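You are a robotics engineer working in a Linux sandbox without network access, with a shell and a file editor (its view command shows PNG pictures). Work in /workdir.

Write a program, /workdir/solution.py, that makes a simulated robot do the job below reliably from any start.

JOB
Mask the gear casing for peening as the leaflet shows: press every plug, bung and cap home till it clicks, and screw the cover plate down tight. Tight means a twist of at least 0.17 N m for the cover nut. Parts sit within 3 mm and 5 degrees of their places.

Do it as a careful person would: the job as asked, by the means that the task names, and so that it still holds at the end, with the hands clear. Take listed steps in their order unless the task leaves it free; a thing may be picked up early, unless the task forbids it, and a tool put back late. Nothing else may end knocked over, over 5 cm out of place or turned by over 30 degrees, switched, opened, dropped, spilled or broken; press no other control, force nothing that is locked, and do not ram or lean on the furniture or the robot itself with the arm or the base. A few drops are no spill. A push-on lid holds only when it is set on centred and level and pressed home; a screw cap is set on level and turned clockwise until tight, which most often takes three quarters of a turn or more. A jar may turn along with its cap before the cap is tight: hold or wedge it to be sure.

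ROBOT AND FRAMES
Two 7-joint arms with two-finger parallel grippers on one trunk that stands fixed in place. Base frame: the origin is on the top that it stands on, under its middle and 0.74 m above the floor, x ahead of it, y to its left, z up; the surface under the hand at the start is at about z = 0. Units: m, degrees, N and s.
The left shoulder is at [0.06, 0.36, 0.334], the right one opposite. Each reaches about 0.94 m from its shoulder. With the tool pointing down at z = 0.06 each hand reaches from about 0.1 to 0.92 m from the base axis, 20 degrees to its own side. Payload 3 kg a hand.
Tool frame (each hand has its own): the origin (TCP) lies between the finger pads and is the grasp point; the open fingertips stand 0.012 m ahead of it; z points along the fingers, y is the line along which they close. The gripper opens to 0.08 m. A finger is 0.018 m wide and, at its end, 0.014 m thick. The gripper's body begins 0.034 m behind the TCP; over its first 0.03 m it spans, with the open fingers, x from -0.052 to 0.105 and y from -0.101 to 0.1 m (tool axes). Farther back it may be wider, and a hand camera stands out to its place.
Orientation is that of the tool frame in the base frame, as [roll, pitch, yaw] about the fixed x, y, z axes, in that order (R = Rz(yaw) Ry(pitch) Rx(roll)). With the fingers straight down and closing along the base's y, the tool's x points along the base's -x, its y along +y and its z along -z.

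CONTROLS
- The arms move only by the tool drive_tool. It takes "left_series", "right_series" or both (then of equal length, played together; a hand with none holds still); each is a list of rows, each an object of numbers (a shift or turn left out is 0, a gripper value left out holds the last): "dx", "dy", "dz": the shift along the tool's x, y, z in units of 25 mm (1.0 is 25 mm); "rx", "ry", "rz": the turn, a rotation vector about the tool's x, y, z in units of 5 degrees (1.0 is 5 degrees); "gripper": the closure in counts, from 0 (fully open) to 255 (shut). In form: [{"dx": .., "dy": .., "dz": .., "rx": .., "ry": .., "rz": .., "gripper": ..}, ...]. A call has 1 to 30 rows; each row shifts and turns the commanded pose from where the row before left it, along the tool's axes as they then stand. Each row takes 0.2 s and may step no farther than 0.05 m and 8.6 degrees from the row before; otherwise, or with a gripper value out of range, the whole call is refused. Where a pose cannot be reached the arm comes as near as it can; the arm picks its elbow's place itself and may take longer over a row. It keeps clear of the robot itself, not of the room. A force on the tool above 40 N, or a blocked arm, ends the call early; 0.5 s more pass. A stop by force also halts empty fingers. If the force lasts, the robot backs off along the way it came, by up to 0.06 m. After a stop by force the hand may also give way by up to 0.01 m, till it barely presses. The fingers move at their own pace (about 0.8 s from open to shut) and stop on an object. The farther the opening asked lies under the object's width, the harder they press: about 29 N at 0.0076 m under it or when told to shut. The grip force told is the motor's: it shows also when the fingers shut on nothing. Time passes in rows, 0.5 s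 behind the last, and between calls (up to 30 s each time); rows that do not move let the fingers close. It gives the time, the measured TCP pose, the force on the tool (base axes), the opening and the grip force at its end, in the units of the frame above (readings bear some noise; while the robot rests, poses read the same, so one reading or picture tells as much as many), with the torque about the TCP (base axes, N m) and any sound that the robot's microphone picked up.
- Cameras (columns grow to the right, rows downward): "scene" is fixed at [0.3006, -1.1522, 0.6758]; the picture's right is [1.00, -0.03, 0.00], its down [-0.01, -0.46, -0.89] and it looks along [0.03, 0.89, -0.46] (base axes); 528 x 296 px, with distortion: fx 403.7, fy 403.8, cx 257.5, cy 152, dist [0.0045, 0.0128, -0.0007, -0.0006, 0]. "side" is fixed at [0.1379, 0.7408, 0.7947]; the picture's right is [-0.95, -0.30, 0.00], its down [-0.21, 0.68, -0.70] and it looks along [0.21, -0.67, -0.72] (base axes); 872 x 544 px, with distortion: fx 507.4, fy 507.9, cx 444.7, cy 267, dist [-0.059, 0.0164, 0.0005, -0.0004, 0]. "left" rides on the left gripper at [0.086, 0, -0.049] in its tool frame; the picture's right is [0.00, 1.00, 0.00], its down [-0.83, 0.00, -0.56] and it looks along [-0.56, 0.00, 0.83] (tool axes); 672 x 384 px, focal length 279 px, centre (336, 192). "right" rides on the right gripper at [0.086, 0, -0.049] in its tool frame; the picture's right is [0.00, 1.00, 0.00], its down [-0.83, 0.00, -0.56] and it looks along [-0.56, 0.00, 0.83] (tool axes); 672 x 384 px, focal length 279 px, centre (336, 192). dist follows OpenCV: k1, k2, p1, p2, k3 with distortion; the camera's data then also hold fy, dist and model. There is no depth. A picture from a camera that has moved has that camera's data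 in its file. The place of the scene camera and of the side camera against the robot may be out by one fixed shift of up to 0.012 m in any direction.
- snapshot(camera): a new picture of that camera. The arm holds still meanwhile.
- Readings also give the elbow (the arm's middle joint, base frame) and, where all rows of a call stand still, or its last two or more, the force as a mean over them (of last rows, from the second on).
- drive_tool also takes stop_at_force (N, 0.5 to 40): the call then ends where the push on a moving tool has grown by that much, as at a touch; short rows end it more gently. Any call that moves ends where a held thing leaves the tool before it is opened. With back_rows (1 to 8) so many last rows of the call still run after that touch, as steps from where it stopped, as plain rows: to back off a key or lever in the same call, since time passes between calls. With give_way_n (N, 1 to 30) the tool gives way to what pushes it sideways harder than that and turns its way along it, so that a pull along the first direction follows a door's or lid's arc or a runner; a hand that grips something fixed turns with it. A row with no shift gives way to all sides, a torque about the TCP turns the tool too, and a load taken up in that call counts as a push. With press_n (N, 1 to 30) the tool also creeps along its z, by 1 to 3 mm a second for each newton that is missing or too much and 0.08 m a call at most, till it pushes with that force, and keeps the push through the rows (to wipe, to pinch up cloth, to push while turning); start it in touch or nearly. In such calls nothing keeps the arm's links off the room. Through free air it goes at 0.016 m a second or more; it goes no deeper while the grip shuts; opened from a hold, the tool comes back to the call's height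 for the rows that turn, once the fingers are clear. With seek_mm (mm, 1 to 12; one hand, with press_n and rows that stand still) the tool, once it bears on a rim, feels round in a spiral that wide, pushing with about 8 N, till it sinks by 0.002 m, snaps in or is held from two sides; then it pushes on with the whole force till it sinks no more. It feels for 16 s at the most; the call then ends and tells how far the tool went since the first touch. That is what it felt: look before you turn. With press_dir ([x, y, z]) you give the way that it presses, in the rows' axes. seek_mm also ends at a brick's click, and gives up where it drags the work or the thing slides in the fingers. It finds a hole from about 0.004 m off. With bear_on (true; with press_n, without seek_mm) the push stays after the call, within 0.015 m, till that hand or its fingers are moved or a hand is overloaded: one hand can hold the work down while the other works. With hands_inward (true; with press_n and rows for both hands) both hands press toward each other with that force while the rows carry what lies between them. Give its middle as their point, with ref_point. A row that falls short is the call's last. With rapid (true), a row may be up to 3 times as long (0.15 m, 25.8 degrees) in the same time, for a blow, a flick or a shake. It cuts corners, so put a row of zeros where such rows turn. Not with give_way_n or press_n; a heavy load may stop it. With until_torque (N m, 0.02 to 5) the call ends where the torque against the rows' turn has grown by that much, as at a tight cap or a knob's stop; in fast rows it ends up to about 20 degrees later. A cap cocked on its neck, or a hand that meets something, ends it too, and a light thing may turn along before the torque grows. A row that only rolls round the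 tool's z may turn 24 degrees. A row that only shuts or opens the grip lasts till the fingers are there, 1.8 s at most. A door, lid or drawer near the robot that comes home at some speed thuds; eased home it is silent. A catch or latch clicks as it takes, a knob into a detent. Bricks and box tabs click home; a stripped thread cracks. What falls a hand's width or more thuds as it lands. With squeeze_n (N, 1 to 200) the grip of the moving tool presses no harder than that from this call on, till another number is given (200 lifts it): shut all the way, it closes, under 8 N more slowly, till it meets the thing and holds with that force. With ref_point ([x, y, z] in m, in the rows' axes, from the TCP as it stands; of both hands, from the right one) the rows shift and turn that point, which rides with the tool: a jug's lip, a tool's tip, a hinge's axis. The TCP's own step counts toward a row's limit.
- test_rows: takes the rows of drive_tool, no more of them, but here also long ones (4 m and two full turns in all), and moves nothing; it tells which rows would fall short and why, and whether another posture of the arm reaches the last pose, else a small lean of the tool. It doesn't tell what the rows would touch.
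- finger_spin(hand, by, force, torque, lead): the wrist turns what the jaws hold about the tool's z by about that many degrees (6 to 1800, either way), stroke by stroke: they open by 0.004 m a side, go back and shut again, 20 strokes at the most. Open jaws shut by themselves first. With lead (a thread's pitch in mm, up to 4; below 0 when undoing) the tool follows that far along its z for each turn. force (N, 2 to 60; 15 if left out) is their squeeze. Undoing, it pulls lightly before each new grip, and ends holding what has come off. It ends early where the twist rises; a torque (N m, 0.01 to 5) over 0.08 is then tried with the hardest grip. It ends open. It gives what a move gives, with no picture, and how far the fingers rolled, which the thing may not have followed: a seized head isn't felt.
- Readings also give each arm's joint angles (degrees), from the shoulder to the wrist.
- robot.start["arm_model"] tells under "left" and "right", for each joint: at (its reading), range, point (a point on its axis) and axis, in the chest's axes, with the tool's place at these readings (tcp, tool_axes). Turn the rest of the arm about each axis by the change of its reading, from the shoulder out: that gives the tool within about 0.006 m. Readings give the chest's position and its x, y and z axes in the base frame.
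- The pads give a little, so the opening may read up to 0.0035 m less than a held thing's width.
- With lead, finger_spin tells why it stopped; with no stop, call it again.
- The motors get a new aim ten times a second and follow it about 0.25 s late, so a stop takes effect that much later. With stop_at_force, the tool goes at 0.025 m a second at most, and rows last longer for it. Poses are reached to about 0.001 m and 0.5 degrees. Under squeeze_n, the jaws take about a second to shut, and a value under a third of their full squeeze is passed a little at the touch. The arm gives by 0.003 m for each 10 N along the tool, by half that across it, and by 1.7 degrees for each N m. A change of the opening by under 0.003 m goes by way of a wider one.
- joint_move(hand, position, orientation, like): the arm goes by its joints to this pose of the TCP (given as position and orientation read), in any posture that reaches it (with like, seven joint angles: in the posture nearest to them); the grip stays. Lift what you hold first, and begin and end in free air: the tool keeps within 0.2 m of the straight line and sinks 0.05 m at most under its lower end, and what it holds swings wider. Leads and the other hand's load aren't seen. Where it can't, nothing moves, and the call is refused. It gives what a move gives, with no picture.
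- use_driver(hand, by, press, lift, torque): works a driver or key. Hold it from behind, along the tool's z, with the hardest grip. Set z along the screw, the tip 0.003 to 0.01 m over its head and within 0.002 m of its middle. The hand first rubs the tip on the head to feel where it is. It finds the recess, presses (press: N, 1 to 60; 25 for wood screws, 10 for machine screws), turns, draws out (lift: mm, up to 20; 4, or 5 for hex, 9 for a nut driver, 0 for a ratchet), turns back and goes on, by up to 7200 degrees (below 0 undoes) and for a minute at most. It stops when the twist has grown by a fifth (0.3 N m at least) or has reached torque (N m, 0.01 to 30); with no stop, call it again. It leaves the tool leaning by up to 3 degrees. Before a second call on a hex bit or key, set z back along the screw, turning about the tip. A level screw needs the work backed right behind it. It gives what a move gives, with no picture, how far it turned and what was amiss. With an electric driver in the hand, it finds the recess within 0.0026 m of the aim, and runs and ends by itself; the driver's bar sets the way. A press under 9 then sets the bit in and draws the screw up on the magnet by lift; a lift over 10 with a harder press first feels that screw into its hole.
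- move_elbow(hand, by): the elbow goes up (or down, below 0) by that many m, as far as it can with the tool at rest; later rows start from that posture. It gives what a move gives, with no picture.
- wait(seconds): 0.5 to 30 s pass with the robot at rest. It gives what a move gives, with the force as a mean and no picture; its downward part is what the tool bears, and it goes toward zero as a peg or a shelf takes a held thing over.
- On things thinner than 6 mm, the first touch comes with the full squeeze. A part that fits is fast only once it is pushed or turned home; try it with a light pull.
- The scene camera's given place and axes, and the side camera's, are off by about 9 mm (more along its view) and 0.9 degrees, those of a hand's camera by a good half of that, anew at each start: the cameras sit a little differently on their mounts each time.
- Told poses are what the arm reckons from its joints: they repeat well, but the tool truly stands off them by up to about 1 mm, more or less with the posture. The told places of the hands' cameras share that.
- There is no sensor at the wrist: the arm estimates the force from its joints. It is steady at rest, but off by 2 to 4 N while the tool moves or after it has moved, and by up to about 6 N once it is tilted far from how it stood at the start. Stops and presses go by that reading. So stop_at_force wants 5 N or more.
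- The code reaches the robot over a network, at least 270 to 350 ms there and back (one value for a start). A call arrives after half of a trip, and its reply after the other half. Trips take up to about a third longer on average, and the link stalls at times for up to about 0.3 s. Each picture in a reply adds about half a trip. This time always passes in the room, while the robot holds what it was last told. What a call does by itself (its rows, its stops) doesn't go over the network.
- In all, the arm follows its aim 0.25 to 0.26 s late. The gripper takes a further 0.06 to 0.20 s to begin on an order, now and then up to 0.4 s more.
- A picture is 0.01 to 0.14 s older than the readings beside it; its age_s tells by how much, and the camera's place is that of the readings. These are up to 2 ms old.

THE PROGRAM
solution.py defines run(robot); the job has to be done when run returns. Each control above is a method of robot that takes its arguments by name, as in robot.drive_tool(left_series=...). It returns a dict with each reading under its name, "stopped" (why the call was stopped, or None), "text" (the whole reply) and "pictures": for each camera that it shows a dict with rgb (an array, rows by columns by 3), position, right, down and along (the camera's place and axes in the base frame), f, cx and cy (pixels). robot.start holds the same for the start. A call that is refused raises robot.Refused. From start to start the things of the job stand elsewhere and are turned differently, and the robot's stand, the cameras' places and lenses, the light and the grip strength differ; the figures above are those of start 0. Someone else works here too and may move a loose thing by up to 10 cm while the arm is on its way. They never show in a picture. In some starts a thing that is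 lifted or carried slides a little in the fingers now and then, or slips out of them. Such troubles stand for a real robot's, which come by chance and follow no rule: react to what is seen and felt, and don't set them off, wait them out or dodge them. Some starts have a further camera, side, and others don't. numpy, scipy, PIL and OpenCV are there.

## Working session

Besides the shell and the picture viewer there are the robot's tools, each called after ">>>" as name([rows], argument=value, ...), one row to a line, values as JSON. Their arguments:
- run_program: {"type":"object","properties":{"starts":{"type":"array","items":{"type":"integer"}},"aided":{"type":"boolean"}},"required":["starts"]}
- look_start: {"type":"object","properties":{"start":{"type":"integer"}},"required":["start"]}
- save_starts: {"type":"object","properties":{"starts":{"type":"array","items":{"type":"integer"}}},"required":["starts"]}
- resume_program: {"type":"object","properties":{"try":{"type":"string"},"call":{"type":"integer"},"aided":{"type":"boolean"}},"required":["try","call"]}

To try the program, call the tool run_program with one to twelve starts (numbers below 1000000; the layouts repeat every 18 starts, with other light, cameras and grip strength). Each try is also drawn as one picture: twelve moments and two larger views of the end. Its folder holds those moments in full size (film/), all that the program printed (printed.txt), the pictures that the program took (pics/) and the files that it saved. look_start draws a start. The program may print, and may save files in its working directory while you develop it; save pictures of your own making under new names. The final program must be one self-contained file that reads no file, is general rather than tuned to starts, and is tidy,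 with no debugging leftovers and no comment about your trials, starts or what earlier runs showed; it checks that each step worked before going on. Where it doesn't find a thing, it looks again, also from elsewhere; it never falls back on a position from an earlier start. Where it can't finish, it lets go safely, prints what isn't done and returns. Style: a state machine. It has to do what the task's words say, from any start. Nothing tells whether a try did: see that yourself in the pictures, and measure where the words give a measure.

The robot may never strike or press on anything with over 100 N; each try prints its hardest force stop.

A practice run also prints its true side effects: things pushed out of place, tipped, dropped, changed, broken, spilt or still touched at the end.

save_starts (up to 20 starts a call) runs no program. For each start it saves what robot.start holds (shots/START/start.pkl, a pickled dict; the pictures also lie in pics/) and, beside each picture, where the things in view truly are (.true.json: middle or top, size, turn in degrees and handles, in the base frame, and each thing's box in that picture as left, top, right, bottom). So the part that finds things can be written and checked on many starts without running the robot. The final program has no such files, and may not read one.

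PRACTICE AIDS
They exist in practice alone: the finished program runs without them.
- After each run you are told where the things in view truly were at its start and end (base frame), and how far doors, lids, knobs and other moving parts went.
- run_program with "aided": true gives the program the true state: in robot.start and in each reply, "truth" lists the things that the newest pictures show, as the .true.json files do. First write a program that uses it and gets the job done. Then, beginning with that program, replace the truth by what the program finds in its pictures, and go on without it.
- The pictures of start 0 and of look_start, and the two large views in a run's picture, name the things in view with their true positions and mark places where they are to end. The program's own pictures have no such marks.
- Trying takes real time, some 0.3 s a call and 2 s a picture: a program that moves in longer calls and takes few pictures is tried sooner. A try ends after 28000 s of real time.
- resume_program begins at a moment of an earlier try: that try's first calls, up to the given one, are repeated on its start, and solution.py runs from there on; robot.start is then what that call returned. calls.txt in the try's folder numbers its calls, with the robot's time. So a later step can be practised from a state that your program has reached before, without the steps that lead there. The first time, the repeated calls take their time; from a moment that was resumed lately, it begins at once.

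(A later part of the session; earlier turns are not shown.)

```bash
cd /workdir && cat src/i_job.py
```

```text
# ---------------------------------------------------------- state machine

class State(Enum):
    SURVEY = auto()      # map the bench, calibrate the cameras, find the parts
    CHOOSE = auto()      # plan the next part of the leaflet
    SEARCH = auto()      # look for parts again, from other places
    EXAMINE = auto()     # look at one part closely from two sides
    APPROACH = auto()    # go over the part and see that it is still there
    GRIP = auto()
    CARRY = auto()       # go over its place and see how it sits in the fingers
    REPLAN = auto()      # find another way to put down what the fingers hold
    SET = auto()         # put it on its seat
    LAY = auto()         # put it on a free spot, to grip it better from there
    RELEASE = auto()
    PRESS = auto()       # press a plug, bung or cap home and level with the shut fingers
    TIGHTEN = auto()     # screw a nut down
    RECOVER = auto()     # get the hand clear after a halted move
    INSPECT = auto()     # look over the finished casing
    FINISH = auto()
    DONE = auto()


# Poses for the survey: x, y to the hand's own side, z, tilt.
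WIDE_VIEWS = ((0.38, 0.52, 0.30, 34), (0.40, 0.46, 0.30, 6), (0.40, 0.14, 0.30, 8), (0.33, 0.17, 0.27, 45))
SET_FORCE, PRESS_FORCES = 18, (22, 30)
ARM_GIVE = 0.27 * MM                            # for each newton
STROKE_ANGLE, LAST_STROKES, SNUG_TORQUE, TIGHT_TORQUE = 270, 6, 0.16, 0.3
MOST_SETS, MOST_SEARCHES, MOST_HALTS = 2, 3, 25


class Job:
    """Each state is the method of its name, which gives the next state."""

    def __init__(self, robot):
        self.rig, self.room = Rig(robot), Room()
        self.space = Space(self.rig.arms, self.room.heights())
        self.hand = HANDS[0]
        self.part = self.plan = None
        self.stance = None             # the one that the hand has gone down to
        self.held = None               # the pose of the held part in the tool frame
        self.width = 0.0               # the opening at which it is held
        self.shift = np.zeros(3)       # of the seat, as the hand's camera sees it from close by
        self.failed = []               # hands and poses at which a move went wrong
        self.turns_left = {kind: 14 + 6 * len(places_of(kind)) for kind in KINDS}
        self.sets = self.searches = self.halts = self.inspections = 0
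        self.random = np.random.default_rng(0)

    def run(self):
        state = State.SURVEY
        while state is not State.DONE:
            try:
                state = getattr(self, state.name.lower())()
            except Halted as halt:
                self.note_failure(f"Halted in {state.name.lower()}: {halt}", weight=2)
                self.halts += 1
                ending = state is State.FINISH or self.halts > MOST_HALTS
                state = State.DONE if state is State.FINISH else State.FINISH if ending else State.RECOVER
        missing = [seat.kind.name for seat in self.room.seats if not seat.done]
        print(f"Not done: {', '.join(missing)}." if missing else "The casing is masked.")

    # -- helpers

    def go(self, hand, posture):
        """Parks the other arm, and brings this one into a posture."""
        self.hand = hand
        self.rig.travel(other_hand(hand), PARKED, self.space)
        self.rig.travel(hand, posture, self.space)

    def view_from(self, hand, posture):
        self.go(hand, posture)
        self.rig.call("wait", seconds=0.5)
        return self.rig.look(hand)

    def views_from(self, hand, poses):
        """Pictures from those of the poses that the hand can reach."""
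        views = []
        for pose in poses:
            posture, _ = self.space.posture(hand, pose, self.rig.joints[hand])
            if posture is not None:
                views.append(self.view_from(hand, posture))
        return views

    def wide_views(self, hand, scatter):
        side = self.rig.arms[hand].side
        offsets = self.random.uniform(-1, 1, (len(WIDE_VIEWS), 3)) * [0.05, 0.08, 60] * scatter
        return self.views_from(hand, [Pose(np.array([x + dx, side * y + 0.04 + dy, z]), pointing_down(yaw, tilt))
                                      for (x, y, z, tilt), (dx, dy, yaw) in zip(WIDE_VIEWS, offsets)])

    def casing_views(self, hand, yaws):
        middle = self.room.casing.p + UP * 0.2
        return self.views_from(hand, [Pose(middle + turn(2, yaw)[:, 0] * 0.01, pointing_down(yaw, 18)) for yaw in yaws])

    def remap(self):
        self.space = Space(self.rig.arms, self.room.heights())

    def planner(self, part):
        return Planner(self.space, self.room, part, self.rig.joints, self.failed)

    def note_failure(self, message, weight=1):
        print(message)
        if self.stance:
            self.failed += [(self.hand, self.stance.tool)] * weight

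    def come_over(self, stance, height, opening=None):
        """Brings the plan's hand to that height over a stance."""
        self.hand, self.stance = self.plan.hand, stance
        self.go(self.hand, stance.above)
        self.rig.glide(self.hand, stance.tool.shifted(UP * height), opening)

    def look_over(self, stance, height, opening=None):
        self.come_over(stance, height, opening)
        return self.rig.look(self.hand)

    def rise(self, opening=None):
        """Sets the fingers, and lifts the working hand to where it may travel."""
        rig, stance, self.stance = self.rig, self.stance, None
        way_out = stance and rig.arms[self.hand].tool(stance.above).p
        if stance and np.linalg.norm(rig.tool(self.hand).p - stance.tool.p) < np.linalg.norm(way_out - stance.tool.p):
            rig.lift(self.hand, min(stance.tool.p[2] + LOOK_HEIGHT, way_out[2]), opening, way_out)
            opening = None
        for height in TRAVEL_HEIGHTS:
            rig.lift(self.hand, height - 2 * MM, opening)
            joints, opening = rig.joints, None
            if self.space.clearance(self.hand, joints[self.hand][None], joints[other_hand(self.hand)])[0] > -0.008:
                break

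    def shut(self, least, most):
        """Shuts the fingers, and tells whether they stopped on something between those widths."""
        self.rig.drive(self.hand, [closure(0)])
        self.width = self.rig.opening(self.hand)
        return least - 4 * MM < self.width < most + 2 * MM

    def holding(self):
        return self.rig.opening(self.hand) > min(self.width, self.part.kind.width) - 3 * MM

    def let_go(self):
        """Opens the fingers a little, and lifts the hand."""
        self.held = None
        self.rise(self.width + 9 * MM)

    def lost(self):
        print(f"The {self.part.kind.name} has left the fingers.")
        self.let_go()
        return State.SEARCH

    # -- looking

    def survey(self):
        rig, room = self.rig, self.room
        views = [] if self.halts else [rig.view(hand, rig.robot.start["pictures"][hand]) for hand in HANDS]
        for hand in HANDS:
            tool = rig.tool(hand)
            rig.glide(hand, Pose(np.array([min(tool.p[0], 0.42), tool.p[1], max(tool.p[2], 0.34)]), tool.R))
        views += [view for hand in HANDS for view in self.wide_views(hand, scatter=bool(self.halts))]
        room.casing = find_casing(views, room.seats)
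        if room.casing is None:
            raise Halted("the casing doesn't show")
        views = [view for hand in HANDS[::-1] for view in self.casing_views(hand, (-75, 0, 75))] + views
        room.casing, misfit = calibrate(views, room.seats, room.casing)
        if misfit > 0.6 or not room.furnish(views):
            raise Halted("the pictures don't fit the casing and its leaflet")
        room.surveyed = True
        room.detect(views)
        room.detect_plate(views)
        return State.CHOOSE

    def search(self):
        self.searches += 1
        self.remap()
        views = self.casing_views(self.hand, (-60, 60))
        for hand in (self.hand, other_hand(self.hand)):
            views += self.wide_views(hand, scatter=self.searches > 1)
        self.room.loose = []
        self.room.detect(views)
        if not self.room.seats[0].filled:
            self.room.detect_plate(views)
        self.room.fill_from_loose()
        return State.CHOOSE

    def examine(self):
        self.part.examined = True
        hand, postures = self.space.viewpoints(self.part.pose.p, self.rig.joints)
        self.room.examine(self.part, [self.view_from(hand, posture) for posture in postures])
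        return State.CHOOSE

    def inspect(self):
        self.inspections += 1
        views = self.casing_views(self.hand, (-50, 50))
        for seat in self.room.seats:
            pose = self.room.seat_pose(seat)
            if seat.done and not any(self.room.shows_at(view, seat.kind, pose) for view in views):
                print(f"A {seat.kind.name} is off its seat.")
                self.room.clear(seat)
                return State.SEARCH
        return State.FINISH

    # -- choosing

    def choose(self):
        room = self.room
        self.remap()
        waiting = [seat for seat in room.seats if not seat.done and self.turns_left[seat.kind]
                   and (seat.kind is not NUT or room.seats[0].done)]
        if not waiting:
            return State.INSPECT if self.inspections < 3 else State.FINISH
        kind = waiting[0].kind
        self.turns_left[kind] -= 1
        for seat in waiting:
            if seat.kind is kind and seat.filled:
                self.part = room.part_on(seat)
                planner = self.planner(self.part)
                self.plan = planner.to_screw(seat) if kind is NUT else planner.to_press(seat)
                seat.done = not self.plan and self.rig.clicked
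                return State.CHOOSE if not self.plan else State.TIGHTEN if kind is NUT else State.PRESS
        parts = sorted((part for part in room.loose if part.kind is kind), key=self.urgency)
        for self.part in parts:
            if not self.part.examined and (self.part.tilt > 6 or len(self.part.sights) < 2 or kind is NUT):
                return State.EXAMINE
        for self.part, to_seat in self.moves_for(parts):
            planner = self.planner(self.part)
            self.plan = planner.to_seat(self.part.pose) if to_seat else planner.to_free_spot()
            if self.plan:
                return State.APPROACH
        if self.searches < MOST_SEARCHES:
            return State.SEARCH
        self.turns_left[kind] = self.searches = 0
        return State.CHOOSE

    def urgency(self, part):
        """Parts that gave trouble come last; lying ones first, as few seats suit their grips."""
        troubles = sum(np.linalg.norm(pose.p - part.pose.p) < 0.04 for _, pose in self.failed)
        return troubles // 2, part.tilt < 30, abs(part.pose.p[1] - self.rig.arms[self.hand].shoulder[1])

    def moves_for(self, parts):
        """What to try in turn: a part to its seat, a part to a free spot, a neighbour out of the way."""
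        yield from product(parts, [True])
        yield from product(parts, [False])
        for part, neighbour in product(parts, self.room.loose):
            if neighbour not in parts and np.linalg.norm(neighbour.pose.p - part.pose.p) < 0.07:
                yield neighbour, False

    # -- fetching

    def approach(self):
        plan, part, before = self.plan, self.part, self.part.pose
        self.room.review(self.look_over(plan.pick, LOOK_HEIGHT, plan.pick.opening))
        self.plan = None
        if part in self.room.loose and np.linalg.norm(part.pose.p - before.p) < 8 * MM:
            planner = self.planner(part)
            self.plan = (planner.to_seat(part.pose, [plan.hand], plan.pick.tool) if plan.seat
                         else planner.to_free_spot([plan.hand], plan.pick.tool))
        if self.plan:
            return State.GRIP
        self.note_failure(f"The {part.kind.name} doesn't lie as planned.")
        self.rise()
        return State.CHOOSE

    def grip(self):
        rig, part, kind, pick = self.rig, self.part, self.part.kind, self.plan.pick
        rig.lower(self.hand, pick.tool, 5 * MM, 10, pick.opening)
        tool = rig.tool(self.hand)
        widths = (kind.width, kind.width) if self.plan.seat else (2 * kind.rings[0, 2] + 2 * MM, pick.opening - 5 * MM)
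        if np.linalg.norm(tool.p - pick.tool.p) > 2.5 * MM:
            self.note_failure(f"The fingers didn't get down to the {kind.name}.")
        elif not self.shut(*widths):
            self.note_failure(f"The fingers didn't get the {kind.name}.")
        else:
            self.held, self.sets = squared(tool.inverse().then(part.pose), kind), 0
            self.room.loose.remove(part)
            self.rise()
            return State.CARRY if self.holding() else self.lost()
        self.rise(pick.opening)
        part.examined = False
        return State.EXAMINE

    def carry(self):
        plan, kind = self.plan, self.part.kind
        view = self.look_over(plan.place, kind.entry - kind.seated + 15 * MM if plan.seat else LOOK_HEIGHT)
        if not self.holding():
            return self.lost()
        view.robot = []                # all of it lies behind the part and its seat
        seen = self.room.in_hand(view, kind, view.tool.then(self.held))
        if seen:
            self.held = view.tool.inverse().then(seen)
        self.sets += 1
        tool = self.tool_for(plan.target)
        slip = (tool.p - plan.place.tool.p) / MM
        if np.hypot(*slip[:2]) > 3 or not -3 < slip[2] < 9 or turn_between(tool.R, plan.place.tool.R) > 7:
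            print(f"The {kind.name} has shifted in the fingers.")
            if self.sets < 2 * MOST_SETS:
                return State.REPLAN
        if not plan.seat:
            return State.LAY
        self.shift = casing_shift(view, self.room.seats, self.room.casing)
        return State.SET

    def replan(self):
        self.rise()
        if not self.holding():
            return self.lost()
        planner, held = self.planner(self.part), squared(self.held, self.part.kind)
        to_seat = self.plan.seat and self.sets < MOST_SETS and planner.put_down(self.hand, held, planner.free_seats)
        plan = (to_seat or planner.put_down(self.hand, held, planner.resting_poses)
                or planner.put_down(self.hand, held, planner.tumbling_poses))
        if not plan:
            raise Halted("there is no place to put the part down")
        self.plan = plan
        return State.CARRY

    # -- putting on

    def tool_for(self, target):
        """The tool's pose that brings the held part to a target, turned as little as may be."""
        part = self.rig.tool(self.hand).then(self.held)
        if self.part.kind is PLATE:
            turned = min(target.R @ turn(2, (0, 180)), key=lambda axes: turn_between(axes, part.R))
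            return Pose(target.p, turned).then(self.held.inverse())
        return leaned(part, target.p, target.R[:, 2]).then(self.held.inverse())

    def set(self):
        kind = self.part.kind
        home = self.tool_for(self.plan.target.shifted(self.shift))
        self.rig.clicked = False
        seated = self.slip_on(home) if kind in (PLATE, NUT) else self.push_in(home)
        if not self.holding():
            return self.lost()
        if seated:
            return State.RELEASE
        self.note_failure(f"The {kind.name} didn't go onto its seat.")
        return State.REPLAN

    def height_over(self, home):
        return self.rig.tool(self.hand).p[2] - home.p[2]

    def feel_in(self, force):
        """Eases off, and lets the held part feel its way in, straight down."""
        self.rig.lift(self.hand, self.rig.tool(self.hand).p[2] + 3 * MM)
        down = self.rig.tool(self.hand).R.T @ -UP
        self.rig.drive(self.hand, [{}] * 10, press_n=force, seek_mm=3, press_dir=down.tolist())

    def slip_on(self, home):
        """Lowers the plate over its studs, or a nut onto the start of its thread."""
        kind = self.part.kind
        rest = home.shifted(UP * NUT_START * (kind is NUT))
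        self.rig.lower(self.hand, rest.shifted(-UP * 1.5 * MM), kind.entry - kind.seated + 4 * MM, 7)
        if self.height_over(rest) > 1.5 * MM:
            self.feel_in(6)
        return self.height_over(rest) < 2 * MM

    def push(self, home, over, force):
        """Pushes down toward a pose with that force, slowly from so high over it."""
        self.rig.lower(self.hand, home.shifted(-UP * force * ARM_GIVE), over + force * ARM_GIVE, force)

    def push_in(self, home):
        """Pushes a plug, bung or cap in; where it meets the rim, it feels its way."""
        kind = self.part.kind
        self.push(home, kind.entry - kind.seated + 2 * MM, SET_FORCE)
        if not self.rig.clicked and self.height_over(home) > 4 * MM:
            self.feel_in(12)
        return self.rig.clicked or self.height_over(home) < 4 * MM

    def release(self):
        room, seat = self.room, self.plan.seat
        self.let_go()
        view = self.rig.look(self.hand)
        pose = self.plan.target.shifted(UP * NUT_START * (seat.kind is NUT))
        if not room.shows_at(view, seat.kind, pose):
            print(f"The {seat.kind.name} didn't stay on its seat.")
            return State.SEARCH
        room.fill(seat, pose)
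        self.searches = 0
        room.review(view)
        return State.CHOOSE

    def press(self):
        """The part is home once it has clicked and the fingers feel its top at the right height."""
        plan, part = self.plan, self.part
        self.come_over(plan.pick, 15 * MM, 0)
        for force in PRESS_FORCES:
            self.push(plan.pick.tool, 4 * MM, force)
            if self.rig.clicked and self.height_over(plan.pick.tool) < MM:
                break
        plan.seat.done = self.rig.clicked and abs(self.height_over(plan.pick.tool)) < 2 * MM
        self.rise()
        if plan.seat.done:
            return State.CHOOSE
        print(f"The {part.kind.name} hasn't clicked home.")
        self.room.clear(plan.seat)
        self.room.loose.append(part)
        return State.EXAMINE

    def lay(self):
        rest = self.tool_for(self.plan.target)
        self.rig.lower(self.hand, rest.shifted(-UP * MM), 6 * MM, 6)
        if not self.holding():
            return self.lost()
        if self.height_over(rest) > 15 * MM:
            raise Halted("the hand didn't get down")
        self.part = Part(self.part.kind, self.rig.tool(self.hand).then(self.held))
        self.room.loose.append(self.part)
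        self.let_go()
        return State.EXAMINE

    # -- screwing

    def stroke(self, start, torque):
        """Grips and turns the nut, then opens and goes back to that start of the next stroke.

        Gives how far the fingers turned before the torque stopped them.
        """
        rig, hand, degrees = self.rig, self.hand, STROKE_ANGLE
        if not self.shut(NUT.width, NUT.width):
            raise Halted("the fingers didn't get the cover nut")
        wrist = rig.joints[hand][6]
        if rig.drive(hand, twist(degrees, THREAD_PITCH), until_torque=torque):
            rolled = abs(rig.joints[hand][6] - wrist)
            degrees = rolled + wrap(heading(start.R[:, 0]) - heading(rig.tool(hand).R[:, 0]) - rolled)
        back = twist(-degrees)
        there = reduce(Pose.then, map(step_of, back), rig.aims[hand])
        rig.drive(hand, [closure(self.plan.pick.opening)] + back + rows_between(there, start, CAREFUL_SPEED) + [{}])
        rig.aims[hand] = rig.tool(hand)
        return degrees

    def tighten(self):
        """Runs the nut down till it is snug or shows on the plate. It is tight once a higher torque
        stops it again and again, or once the fingers have slipped round it for whole strokes."""
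        plan, nut = self.plan, self.part
        view = self.look_over(plan.pick, 25 * MM, plan.pick.opening)
        start = plan.pick.tool.shifted(casing_shift(view, self.room.seats, self.room.casing))
        self.rig.lower(self.hand, start, 3 * MM, 10)
        travel, sunk, stops, holds = nut.pose.p[2] - plan.target.p[2], 0.0, 0, 0
        snug = travel < 2 * MM
        while not snug and sunk < travel + 1.6 * THREAD_PITCH:
            degrees = self.stroke(start.shifted(-UP * min(sunk + THREAD_PITCH / 3, travel)),
                                  SNUG_TORQUE if sunk > travel - THREAD_PITCH else TIGHT_TORQUE)
            sunk, stops = sunk + max(degrees, 60) / 360 * THREAD_PITCH, stops + 1 if degrees < 120 else 0
            snug = stops == 2
        for _ in range(LAST_STROKES if snug else 0):
            holds += self.stroke(start.shifted(-UP * travel), TIGHT_TORQUE) < 120
            if holds == 3:
                break
        self.rise(plan.pick.opening)
        view = self.rig.look(self.hand)
        nut.pose.p[2] = np.clip(self.room.height_of(view, nut), plan.target.p[2], plan.target.p[2] + NUT_START)
        if not self.room.shows_at(view, NUT, nut.pose):
            print("The cover nut has come off its stud.")
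            self.room.clear(plan.seat)
            return State.SEARCH
        plan.seat.done = snug and nut.pose.p[2] < plan.target.p[2] + 2 * MM
        return State.CHOOSE

    # -- troubles and the end

    def recover(self):
        if not self.room.surveyed:
            return State.SURVEY
        if self.held is not None:
            return State.REPLAN
        self.rise()
        return State.CHOOSE

    def finish(self):
        if self.held is not None:
            tool = self.rig.tool(self.hand)
            self.rig.lower(self.hand, Pose(np.r_[tool.p[:2], 10 * MM], tool.R), 1, 6)
            self.let_go()
        self.rise()
        self.go(self.hand, PARKED)
        return State.DONE


def run(robot):
    Job(robot).run()
```

```bash
cd /workdir && cat src/f_room.py
```

```text
# ------------------------------------------------------------------- room

FINE_SHAPE = (2 * BENCH_SHAPE[0], 2 * BENCH_SHAPE[1])   # height maps have cells of 1 mm
CLUTTER_HEIGHT, WALL_HEIGHT = 0.17, 0.9


def cells_of(points, origin=BENCH[0], shape=FINE_SHAPE):
    cells = np.rint((points[..., :2] - origin) / MM).astype(int)
    return np.clip(cells[..., 0], 0, shape[0] - 1), np.clip(cells[..., 1], 0, shape[1] - 1)


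def stamp(heights, pose, shape):
    """Raises a height map to the blocks of a shape."""
    for outline, top in shape:
        mask = np.zeros(FINE_SHAPE, np.uint8)
        corners = (pose.place(outline)[:, :2] - BENCH[0]) / MM
        cv2.fillConvexPoly(mask, np.rint(corners[:, ::-1] * 16).astype(np.int32), 1, shift=4)
        np.maximum(heights, top, out=heights, where=mask > 0)


def rim_of(outline, count=40):
    """Points along a convex outline, and the ways outward."""
    sides = np.roll(outline, -1, 0) - outline
    points = outline[:, None] + sides[:, None] * np.linspace(0.04, 0.96, count)[:, None]
    return points.reshape(-1, 3), np.repeat(unit(np.cross(sides, UP)), count, axis=0)


def find_outline(mat, points, ways, yaws):
    """The pose of an outline with mat outside it and none inside, or None."""
    pose, score = search([mat], contrast_pattern(points, ways, 4 * MM, 4 * MM), yaws)
    spots, weights = contrast_pattern(points, ways, 2 * MM, 2 * MM)
    smooth = cv2.GaussianBlur(mat, (0, 0), 1.0)

    def moved(change):
        return pose.then(flat_pose(change[0] * MM, change[1] * MM, change[2] / 2))

    def misfit(change):
        cells = (moved(change).place(spots)[:, :2] - BENCH[0]) / CELL
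        return -weights @ map_coordinates(smooth, cells.T, order=1)

    best = minimize(misfit, np.zeros(3), method="Nelder-Mead", options={"initial_simplex": 2 * np.eye(4, 3)})
    return moved(best.x) if score > 0.5 else None


def nearest_views(views, point):
    return sorted(views, key=lambda view: np.linalg.norm(view.pose.p - point))[:6]


class Room:
    """What is known of the bench: the furniture as height maps, and the parts."""

    def __init__(self):
        self.seats = make_seats()
        self.casing, self.surveyed = None, False
        self.loose, self.fitted = [], []
        # The top of all that isn't a part; till the bench is mapped, its back counts as tall.
        ahead = BENCH[0, 0] + np.indices(FINE_SHAPE, np.float32)[0] * MM
        self.ground = np.where(ahead > 0.67, np.float32(WALL_HEIGHT), np.clip(1.75 * (ahead - 0.46), 0.09, 0.28))
        self.floor = self.ground                         # the same without rims, rings and studs
        self.barred = np.zeros(FINE_SHAPE, bool)         # where no part can rest

    def furnish(self, views):
        """Maps the casing, tray, rack, leaflet, clutter and wall; tells if the leaflet was found."""
        shown = np.max([view.from_above(view.clear, 9 * MM) for view in views], axis=0) > 0.99
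        mat = np.max([view.from_above(view.mat * view.clear, 9 * MM) for view in views], axis=0)
        self.ground = np.zeros(FINE_SHAPE, np.float32)
        stamp(self.ground, self.casing, CASING_SHAPE)

        def unclaimed():
            return np.where(shown & (self.ground[::2, ::2] == 0), mat, np.float32(0.5))

        tray = find_outline(unclaimed(), *rim_of(TRAY_SHAPE[0][0]), range(-90, 90, 3))
        if tray:
            stamp(self.ground, tray, TRAY_SHAPE)
        rack = find_outline(unclaimed(), *rim_of(RACK_SHAPE[0][0]), range(-45, 45, 3))
        if rack:
            stamp(self.ground, self._turned_rack(views, rack), RACK_SHAPE)
        points, ways = rim_of(block(15, 210, 0, 15)[0], 60)
        front = (ways[:, 0] < 0.5) & ((ways[:, 0] < -0.5) | (np.arange(len(ways)) % 3 == 0))
        stand = find_outline(unclaimed(), points[front], ways[front], range(-30, 30, 2))
        tall = np.zeros(FINE_SHAPE, np.float32)
        if stand:
            stamp(tall, stand, STAND_SHAPE)
        self._add_clutter(tall, mat > 0.5)
        self.barred = tall > 0
        self.barred[:, np.repeat((mat > 0.5).sum(0) < 25, 2)] = True
        self.ground = np.maximum(self.ground, tall)
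        self.floor = cv2.morphologyEx(self.ground, cv2.MORPH_OPEN, np.ones((27, 27), np.uint8))
        return stand is not None

    @staticmethod
    def _turned_rack(views, rack):
        """The rack's pose, turned by quarters so that its sockets lie where they show."""
        rims = [rim_of(outline, 1) for outline, _ in RACK_SHAPE[1:]]
        pattern = contrast_pattern(*map(np.vstack, zip(*rims)), 6 * MM, -2 * MM)
        turned, _ = search([shade_map(view, 22 * MM) for view in views if view.shows(rack.p[None])[0]], pattern,
                           heading(rack.R[:, 0]) + np.arange(0, 360, 90), within(rack.p, 5 * MM))
        return Pose(rack.p, turned.R) if turned else rack

    def _add_clutter(self, tall, mat):
        """Whatever hides the mat and reaches back to the wall is taken to be tall."""
        rows, columns = (np.nonzero(mat.sum(axis) > 25)[0] for axis in (1, 0))
        unknown = ~mat & ~grown((self.ground + tall)[::2, ::2] > 0, 3)
        unknown[:round((self.casing.p[0] - BENCH[0, 0]) / CELL)] = False
        unknown[:, :columns[0] + 4] = unknown[:, columns[-1] - 4:] = False
        _, labels = cv2.connectedComponents(grown(grown(unknown, -10), 10).view(np.uint8))
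        clutter = (labels > 0) & np.isin(labels, labels[rows[-1] - 12:])
        tall[np.repeat(np.repeat(clutter, 2, 0), 2, 1) & (tall == 0)] = CLUTTER_HEIGHT
        tall[2 * rows[-1]:] = WALL_HEIGHT

    def heights(self, without=None):
        """The height map with the parts on it."""
        heights = self.ground.copy()
        for part in self.loose + self.fitted:
            if part is not without:
                skin = part.skin()
                np.maximum.at(heights, cells_of(skin), skin[:, 2])
        return heights

    def seat_pose(self, seat):
        """The pose of a part's middle when it is home there."""
        return self.casing.then(flat_pose(*seat.at[:2], 90 * (seat.kind is PLATE),
                                          seat.at[2] + seat.kind.length / 2))

    def part_on(self, seat):
        middle = self.seat_pose(seat).p
        return min(self.fitted, key=lambda part: np.linalg.norm(part.pose.p - middle))

    def fill(self, seat, pose):
        """Takes note of a part on a seat; only the plate needs nothing more."""
        self.fitted.append(Part(seat.kind, pose))
        seat.filled, seat.done = True, seat.kind is PLATE

    def fill_from_loose(self):
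        """Takes the loose parts that turn out to stand on a free seat of theirs as fitted."""
        for seat, part in product(self.seats, list(self.loose)):
            kind, home = seat.kind, self.seat_pose(seat)
            aside, over = np.linalg.norm((part.pose.p - home.p)[:2]), part.pose.p[2] - home.p[2]
            on = (abs(part.pose.R[:, 0] @ home.R[:, 0]) > 0.99 and over < 3 * MM if kind is PLATE
                  else over < kind.entry - kind.seated - 2 * MM)
            if part.kind is kind and not seat.filled and on and aside < 3 * MM and part.tilt < 10:
                self.loose.remove(part)
                self.fill(seat, home.shifted(UP * np.clip(over, 0, NUT_START) * (kind is NUT)))

    def clear(self, seat):
        """Takes note that a seat is empty after all."""
        self.fitted.remove(self.part_on(seat))
        seat.filled = seat.done = False

    # -- round parts in pictures

    def _usable(self, view, pixels, colour, middle, without=None):
        """Which pixels could show a part at that place: nothing hides it, no other part is there."""
        eye = view.pose.p
        back = np.linalg.norm(middle - eye) - np.arange(0, 0.12, 3 * MM)
        points = eye + view.rays(pixels)[:, None] * back[back > 0, None]
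        ground = self.ground[cells_of(points)]
        level = min(self.floor[cells_of(middle)], middle[2])
        hidden = (ground + 3 * MM > points[..., 2]) & (ground > level + 6 * MM)
        usable = ~view.blind(colour, pixels) & ~hidden.any(1)
        for part in self.loose + self.fitted:
            if part is not without and part.kind.colour == colour:
                usable &= part.misses(view, pixels) > 3.5 * MM * np.linalg.norm(part.pose.p - eye)
        return usable

    def sight(self, view, kind, middle, spare, without=None):
        """The rays of a view along the outline of that colour, near a place."""
        pixels = view.cover(kind.colour)[1]
        off = np.cross(view.rays(pixels), middle - view.pose.p)
        pixels = pixels[np.linalg.norm(off, axis=1) < np.hypot(kind.radius, kind.length / 2) + spare]
        pixels = pixels[self._usable(view, pixels, kind.colour, middle, without)]
        dark, bore = view.hollow(middle, 10 * MM) if kind is NUT and len(pixels) > 12 else (0, None)
        return Sight.of(view, pixels, middle, bore if dark > 0.62 else None)

    def overlap(self, view, kind, middles, axes, without=None):
        """For poses near each other: the shares of the part's outline that show its colour, that
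        don't, and that the colour spills over it."""
        middle = np.median(middles, axis=0)
        centre, depth = view.project(middle)
        radius = (np.hypot(kind.radius, kind.length / 2) + 9 * MM) * view.camera.f / max(depth, 0.02)
        if depth < 0.03 or (abs(centre - view.camera.centre) > view.camera.centre + radius).any():
            return np.zeros((3, len(middles)))
        steps = np.arange(-round(radius), radius, max(1, round(radius / 20)))
        pixels = np.rint(centre) + np.stack(np.meshgrid(steps, steps), -1).reshape(-1, 2)
        rays = view.rays(pixels)
        miss = misses(kind, middles, axes, np.broadcast_to(view.pose.p, rays.shape), rays)
        usable = self._usable(view, pixels, kind.colour, middle, without)
        share = map_coordinates(view.cover(kind.colour)[0], pixels.T[::-1], order=0) > 0
        inside, around = miss < 0, (miss >= 0) & (miss < 4 * MM)
        counts = [(inside & share & usable), (inside & ~share & usable), (around & share & usable)]
        return np.sum(counts, axis=2) / np.maximum(inside.sum(1), 1)

    def match(self, views, kind, middles, axes, without=None):
        """How well each pose agrees with the views, from 0 to 1, and how many views' worth shows."""
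        hit, lack, spill = sum(self.overlap(view, kind, middles, axes, without) for view in views)
        return hit / (hit + lack + spill + 0.02), hit + lack

    def _resting(self, kind, middles, axes):
        """A prior for fits: the parts rest on the floor under them and keep their tilts."""
        floors, tilts = self.floor[cells_of(middles)], axes[:, 2]
        upright = abs(tilts) > 0.95

        def prior(moved, leaned):
            sunk = (floors + lowest_of(kind, leaned) - moved[..., 2]) / (2 * MM)
            lean = np.where(upright[:, None], leaned * [1, 1, 0] / 0.06, (leaned - axes) * UP / 0.12)
            return np.concatenate([sunk[..., None], lean], -1)
        return prior

    def _spots(self, view, colour):
        """Pixels amid the patches of a colour that no known part accounts for."""
        mask = view.masks[colour].copy()
        pixels = np.argwhere(mask)[:, ::-1]
        for part in self.loose + self.fitted:
            if part.kind.colour == colour and len(pixels):
                known = pixels[part.misses(view, pixels) < 2 * MM]
                mask[known[:, 1], known[:, 0]] = False
        count, labels, stats, _ = cv2.connectedComponentsWithStats(mask.view(np.uint8))
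        for label in np.nonzero(stats[1:count, cv2.CC_STAT_AREA] > 25)[0] + 1:
            patch = np.argwhere(labels == label)[:, ::-1]
            middle = self._landing(view, patch.mean(0), np.array([12 * MM]))
            if middle is None:
                continue
            area = len(patch) * (view.project(middle[0])[1] / view.camera.f) ** 2
            whole = max(2 * kind.radius * kind.length for kind in KINDS if kind.colour == colour)
            if 40 * MM ** 2 < area < 4 * whole:
                yield patch.mean(0)
                if area > 0.7 * whole:                   # perhaps two parts that touch
                    offsets = patch - patch.mean(0)
                    first = offsets @ np.linalg.svd(offsets, full_matrices=False)[2][0] > 0
                    yield from (patch[first].mean(0), patch[~first].mean(0))

    def _landing(self, view, pixel, heights):
        """Where a pixel's ray comes down to those heights over the floor; None if no part can be there."""
        line = view.pose.p + np.outer(np.arange(0.04, 0.8, MM), view.rays(pixel))
        cells = cells_of(line)
        low = line[:, 2] - self.floor[cells] < heights[:, None]
        steps = low.argmax(1)
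        inside = (line[steps, :2] > BENCH[0]) & (line[steps, :2] < BENCH[1])
        return line[steps] if low.any(1).all() and inside.all() and not self.barred[cells][steps].all() else None

    def _candidate(self, views, view, colour, pixel):
        """The part of that colour that best explains the patch at this pixel, or None."""
        best, found = 0.0, None
        for kind in KINDS:
            axes = resting_axes(kind)
            middles = self._landing(view, pixel, lowest_of(kind, axes)) if kind.colour == colour else None
            if middles is None:
                continue
            sight = Sight.joined([self.sight(each, kind, middles[0], 12 * MM) for each in views])
            sight = sight.only(sight.bores | (np.arange(len(sight.rays)) % (len(sight.rays) // 350 + 1) == 0))
            sight.weights[~sight.bores] *= 2
            middles, axes = fit_round(kind, middles, axes, sight, self._resting(kind, middles, axes))
            scores, _ = self.match(views, kind, middles, axes)
            scores += 0.02 * (axes[:, 2] > 0.95) - sight.doubt(kind, middles, axes)
            if scores.max() > best:
                best, found = scores.max(), Part(kind, pose_along(middles[scores.argmax()], axes[scores.argmax()]))
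        return found

    def _add_sights(self, part, views):
        """Adds what these views show of a part, and fits it to the sharpest of all its sights."""
        for view in views:
            sight = self.sight(view, part.kind, part.pose.p, 5 * MM, part)
            near = sight.bores | (abs(sight.misses(part.kind, part.pose.p, part.axis)) < 2 * MM + sight.errors)
            if near.sum() > 12:
                part.sights.append(sight.only(near))
        part.sights = sorted(part.sights, key=lambda sight: sight.errors[0])[:7]
        if part.sights:
            part.pose = self._refitted(part, Sight.joined(part.sights), (3, 2, 1.5, 1.5, 1.5))
        if part.kind is STUD_CAP:
            self._find_open_end(part, views)

    @staticmethod
    def _find_open_end(cap, views):
        """Turns a cap's pose over if the dark hole shows at the other end."""
        for view in views:
            toward = view.pose.p - cap.pose.p
            facing = cap.axis @ unit(toward)
            end = cap.pose.p + np.sign(facing) * cap.axis * cap.kind.length / 2
            if abs(facing) > 0.3 and view.shows(end[None])[0]:
                cap.proof -= facing * (min(view.hollow(end, 2.4 * MM)[0], 0.4) - 0.2) / (toward @ toward)
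        if cap.proof < 0:
            cap.pose, cap.proof = cap.pose.then(Pose(np.zeros(3), turn(0, 180))), -cap.proof

    def _refitted(self, part, sight, slack):
        middles, axes = part.pose.p[None], part.axis[None]
        middles, axes = fit_round(part.kind, middles, axes, sight, self._resting(part.kind, middles, axes), slack)
        return leaned(part.pose, middles[0], axes[0])

    def detect(self, views):
        """Adds the round parts that these views show and that aren't known yet."""
        candidates = {}
        for least in (0.84, 0.76, 0.62):
            for view, colour in product(views, COLOURS):
                for pixel in list(self._spots(view, colour)):
                    if any(part.kind.colour == colour and part.misses(view, pixel[None])[0] < 0
                           for part in self.loose):
                        continue
                    key = (view, colour, *np.rint(pixel))
                    if key not in candidates:
                        candidates[key] = self._candidate(views, view, colour, pixel)
                    part = candidates[key]
                    if part:
                        score, shown = self.match(views, part.kind, part.pose.p[None], part.axis[None])
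                        if score[0] > least and shown[0] > 0.55:
                            self._add_sights(part, views)
                            self.loose.append(part)

    def review(self, view):
        """Checks the loose parts near a new view: refines them, drops those that are gone, adds new ones."""
        for part in [part for part in self.loose if np.linalg.norm(part.pose.p - view.pose.p) < 0.3]:
            if not (self._review_plate if part.kind is PLATE else self._review_round)(part, view):
                self.loose.remove(part)
        self.detect([view])

    def examine(self, part, views):
        """Reviews close views of a part, and lets a fresh fit to them compete with its known pose."""
        def rating(guess):
            poses = guess.kind, guess.pose.p[None], guess.axis[None]
            sight = Sight.joined([self.sight(view, guess.kind, guess.pose.p, 5 * MM) for view in views])
            return (self.match(views, *poses)[0] - sight.doubt(*poses))[0] + 0.03 * (guess is part)

        for view in views:
            self.review(view)
        if views and part in self.loose and part.kind is not PLATE:
            self.loose.remove(part)
            rivals = [self._candidate(views, view, part.kind.colour, view.project(part.pose.p)[0]) for view in views]
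            best = max([part] + [rival for rival in rivals
                                 if rival and np.linalg.norm(rival.pose.p - part.pose.p) < 0.01], key=rating)
            if best is not part:
                best.examined = True
                self._add_sights(best, views)
            self.loose.append(best)

    def _review_round(self, part, view):
        score, shown = self.match([view], part.kind, part.pose.p[None], part.axis[None], part)
        if shown[0] < 0.5:
            return True
        if score[0] < 0.75:
            sight = self.sight(view, part.kind, part.pose.p, 8 * MM, part)
            pose = self._refitted(part, sight, (16, 12, 8, 6, 4, 3, 2, 2))
            if self.match([view], part.kind, pose.p[None], pose.R[None, :, 2], part)[0][0] < 0.6:
                return False
            if np.linalg.norm(pose.p - part.pose.p) > 4 * MM:
                part.pose, part.sights, part.examined = pose, [], False
        self._add_sights(part, [view])
        return True

    def shows_at(self, view, kind, pose):
        """Whether a view agrees with a part at that pose; one that can't show it does."""
        if kind is PLATE:
            fitted, share = fit_plate([view], pose, [3, 3, 0.3, 0.3, 0.3, 2])
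            return (view.shows(pose.place(plate_edges(pose, view.pose.p)[0])).mean() < 0.5
                    or share > 0.4 and np.linalg.norm(fitted.p - pose.p) < 3 * MM)
        own = next((part for part in self.fitted if np.linalg.norm(part.pose.p - pose.p) < 9 * MM), None)
        middles = pose.p + np.array(list(product((0, -1.2, 1.2), (0, -1.2, 1.2), [0]))) * MM
        scores, shown = self.match([view], kind, middles, np.tile(UP, (len(middles), 1)), own)
        return shown[0] < 0.3 or scores.max() > 0.64

    def height_of(self, view, part):
        """The height at which a round part shows that can only move up and down."""
        def prior(middles, axes):
            return np.concatenate([(middles - part.pose.p) / [0.5 * MM, 0.5 * MM, 1], (axes - UP) / 0.02], -1)

        sight = self.sight(view, part.kind, part.pose.p, 8 * MM, part)
        return fit_round(part.kind, part.pose.p[None], UP[None], sight, prior, (30, 20, 12, 8, 4, 3, 2, 2))[0][0, 2]

    def in_hand(self, view, kind, pose):
        """The pose of a held part that is believed to be near that pose, or None if it doesn't show."""
        if kind is PLATE:
            pose, share = fit_plate([view], pose, [0.2, 4, 1, 2, 0.2, 0.2], (6, 4, 2))
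            return pose if share > 0.25 else None
        middles, axes, odds = slips_of(pose, view.tool)
        hit, lack, spill = self.overlap(view, kind, middles, axes)
        scores = hit / (hit + lack + 0.02) - 0.3 * spill - odds       # things far behind may have its colour too
        return leaned(pose, middles[scores.argmax()], axes[scores.argmax()]) if scores.max() > 0.5 else None

    # -- the plate

    def detect_plate(self, views):
        """Adds the plate, if these views show it lying on the bench or on the casing."""
        rim, ways = rim_of(block(*PLATE_HALF[:2] / MM, 0)[0], 20)
        pattern = (np.vstack([rim * 0.3, rim - ways * 5 * MM, rim + ways * 7 * MM]),
                   np.repeat([0.5, 0.5, -0.6], len(rim)) / len(rim))
        floor, best, found = self.floor[::2, ::2], 0.5, None
        free = ~grown(self.barred[::2, ::2], 8)
        for level, allowed in ((2 * MM, free & (floor < 15 * MM)), (62 * MM, free & (floor > 40 * MM))):
            black, shown = (sum(view.from_above(view.clear * mask(view), level + 8 * MM) for view in views)
                            for mask in (View.black, lambda view: 1))
            for _ in range(3):
                pose, score = search([black / np.maximum(shown, 1)], pattern, range(0, 180, 5), allowed)
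                if score < 0.5:
                    break
                allowed = allowed & ~within(pose.p, 0.04)
                pose = pose.shifted(UP * (max(level, self.floor[cells_of(pose.p)]) + PLATE_HALF[2]))
                fitted, share = settle_plate(views, pose)
                if share > best:
                    best, found = share, Part(PLATE, fitted, nearest_views(views, fitted.p))
        if found:
            self.loose.append(found)

    @staticmethod
    def _review_plate(plate, view):
        if view.shows(plate.pose.place(plate_edges(plate.pose, view.pose.p)[0])).mean() < 0.6:
            return True
        pose, share = fit_plate([view], plate.pose, [3, 3, 0.15, 0.1, 0.1, 2])
        moved, better = settle_plate([view], plate.pose)
        if better > share + 0.15:
            pose, share, plate.sights = moved, better, []
        plate.sights = nearest_views(plate.sights + [view], pose.p)
        plate.pose, _ = fit_plate(plate.sights, pose, PLATE_SPREAD, (3, 2))
        return share > 0.45
```

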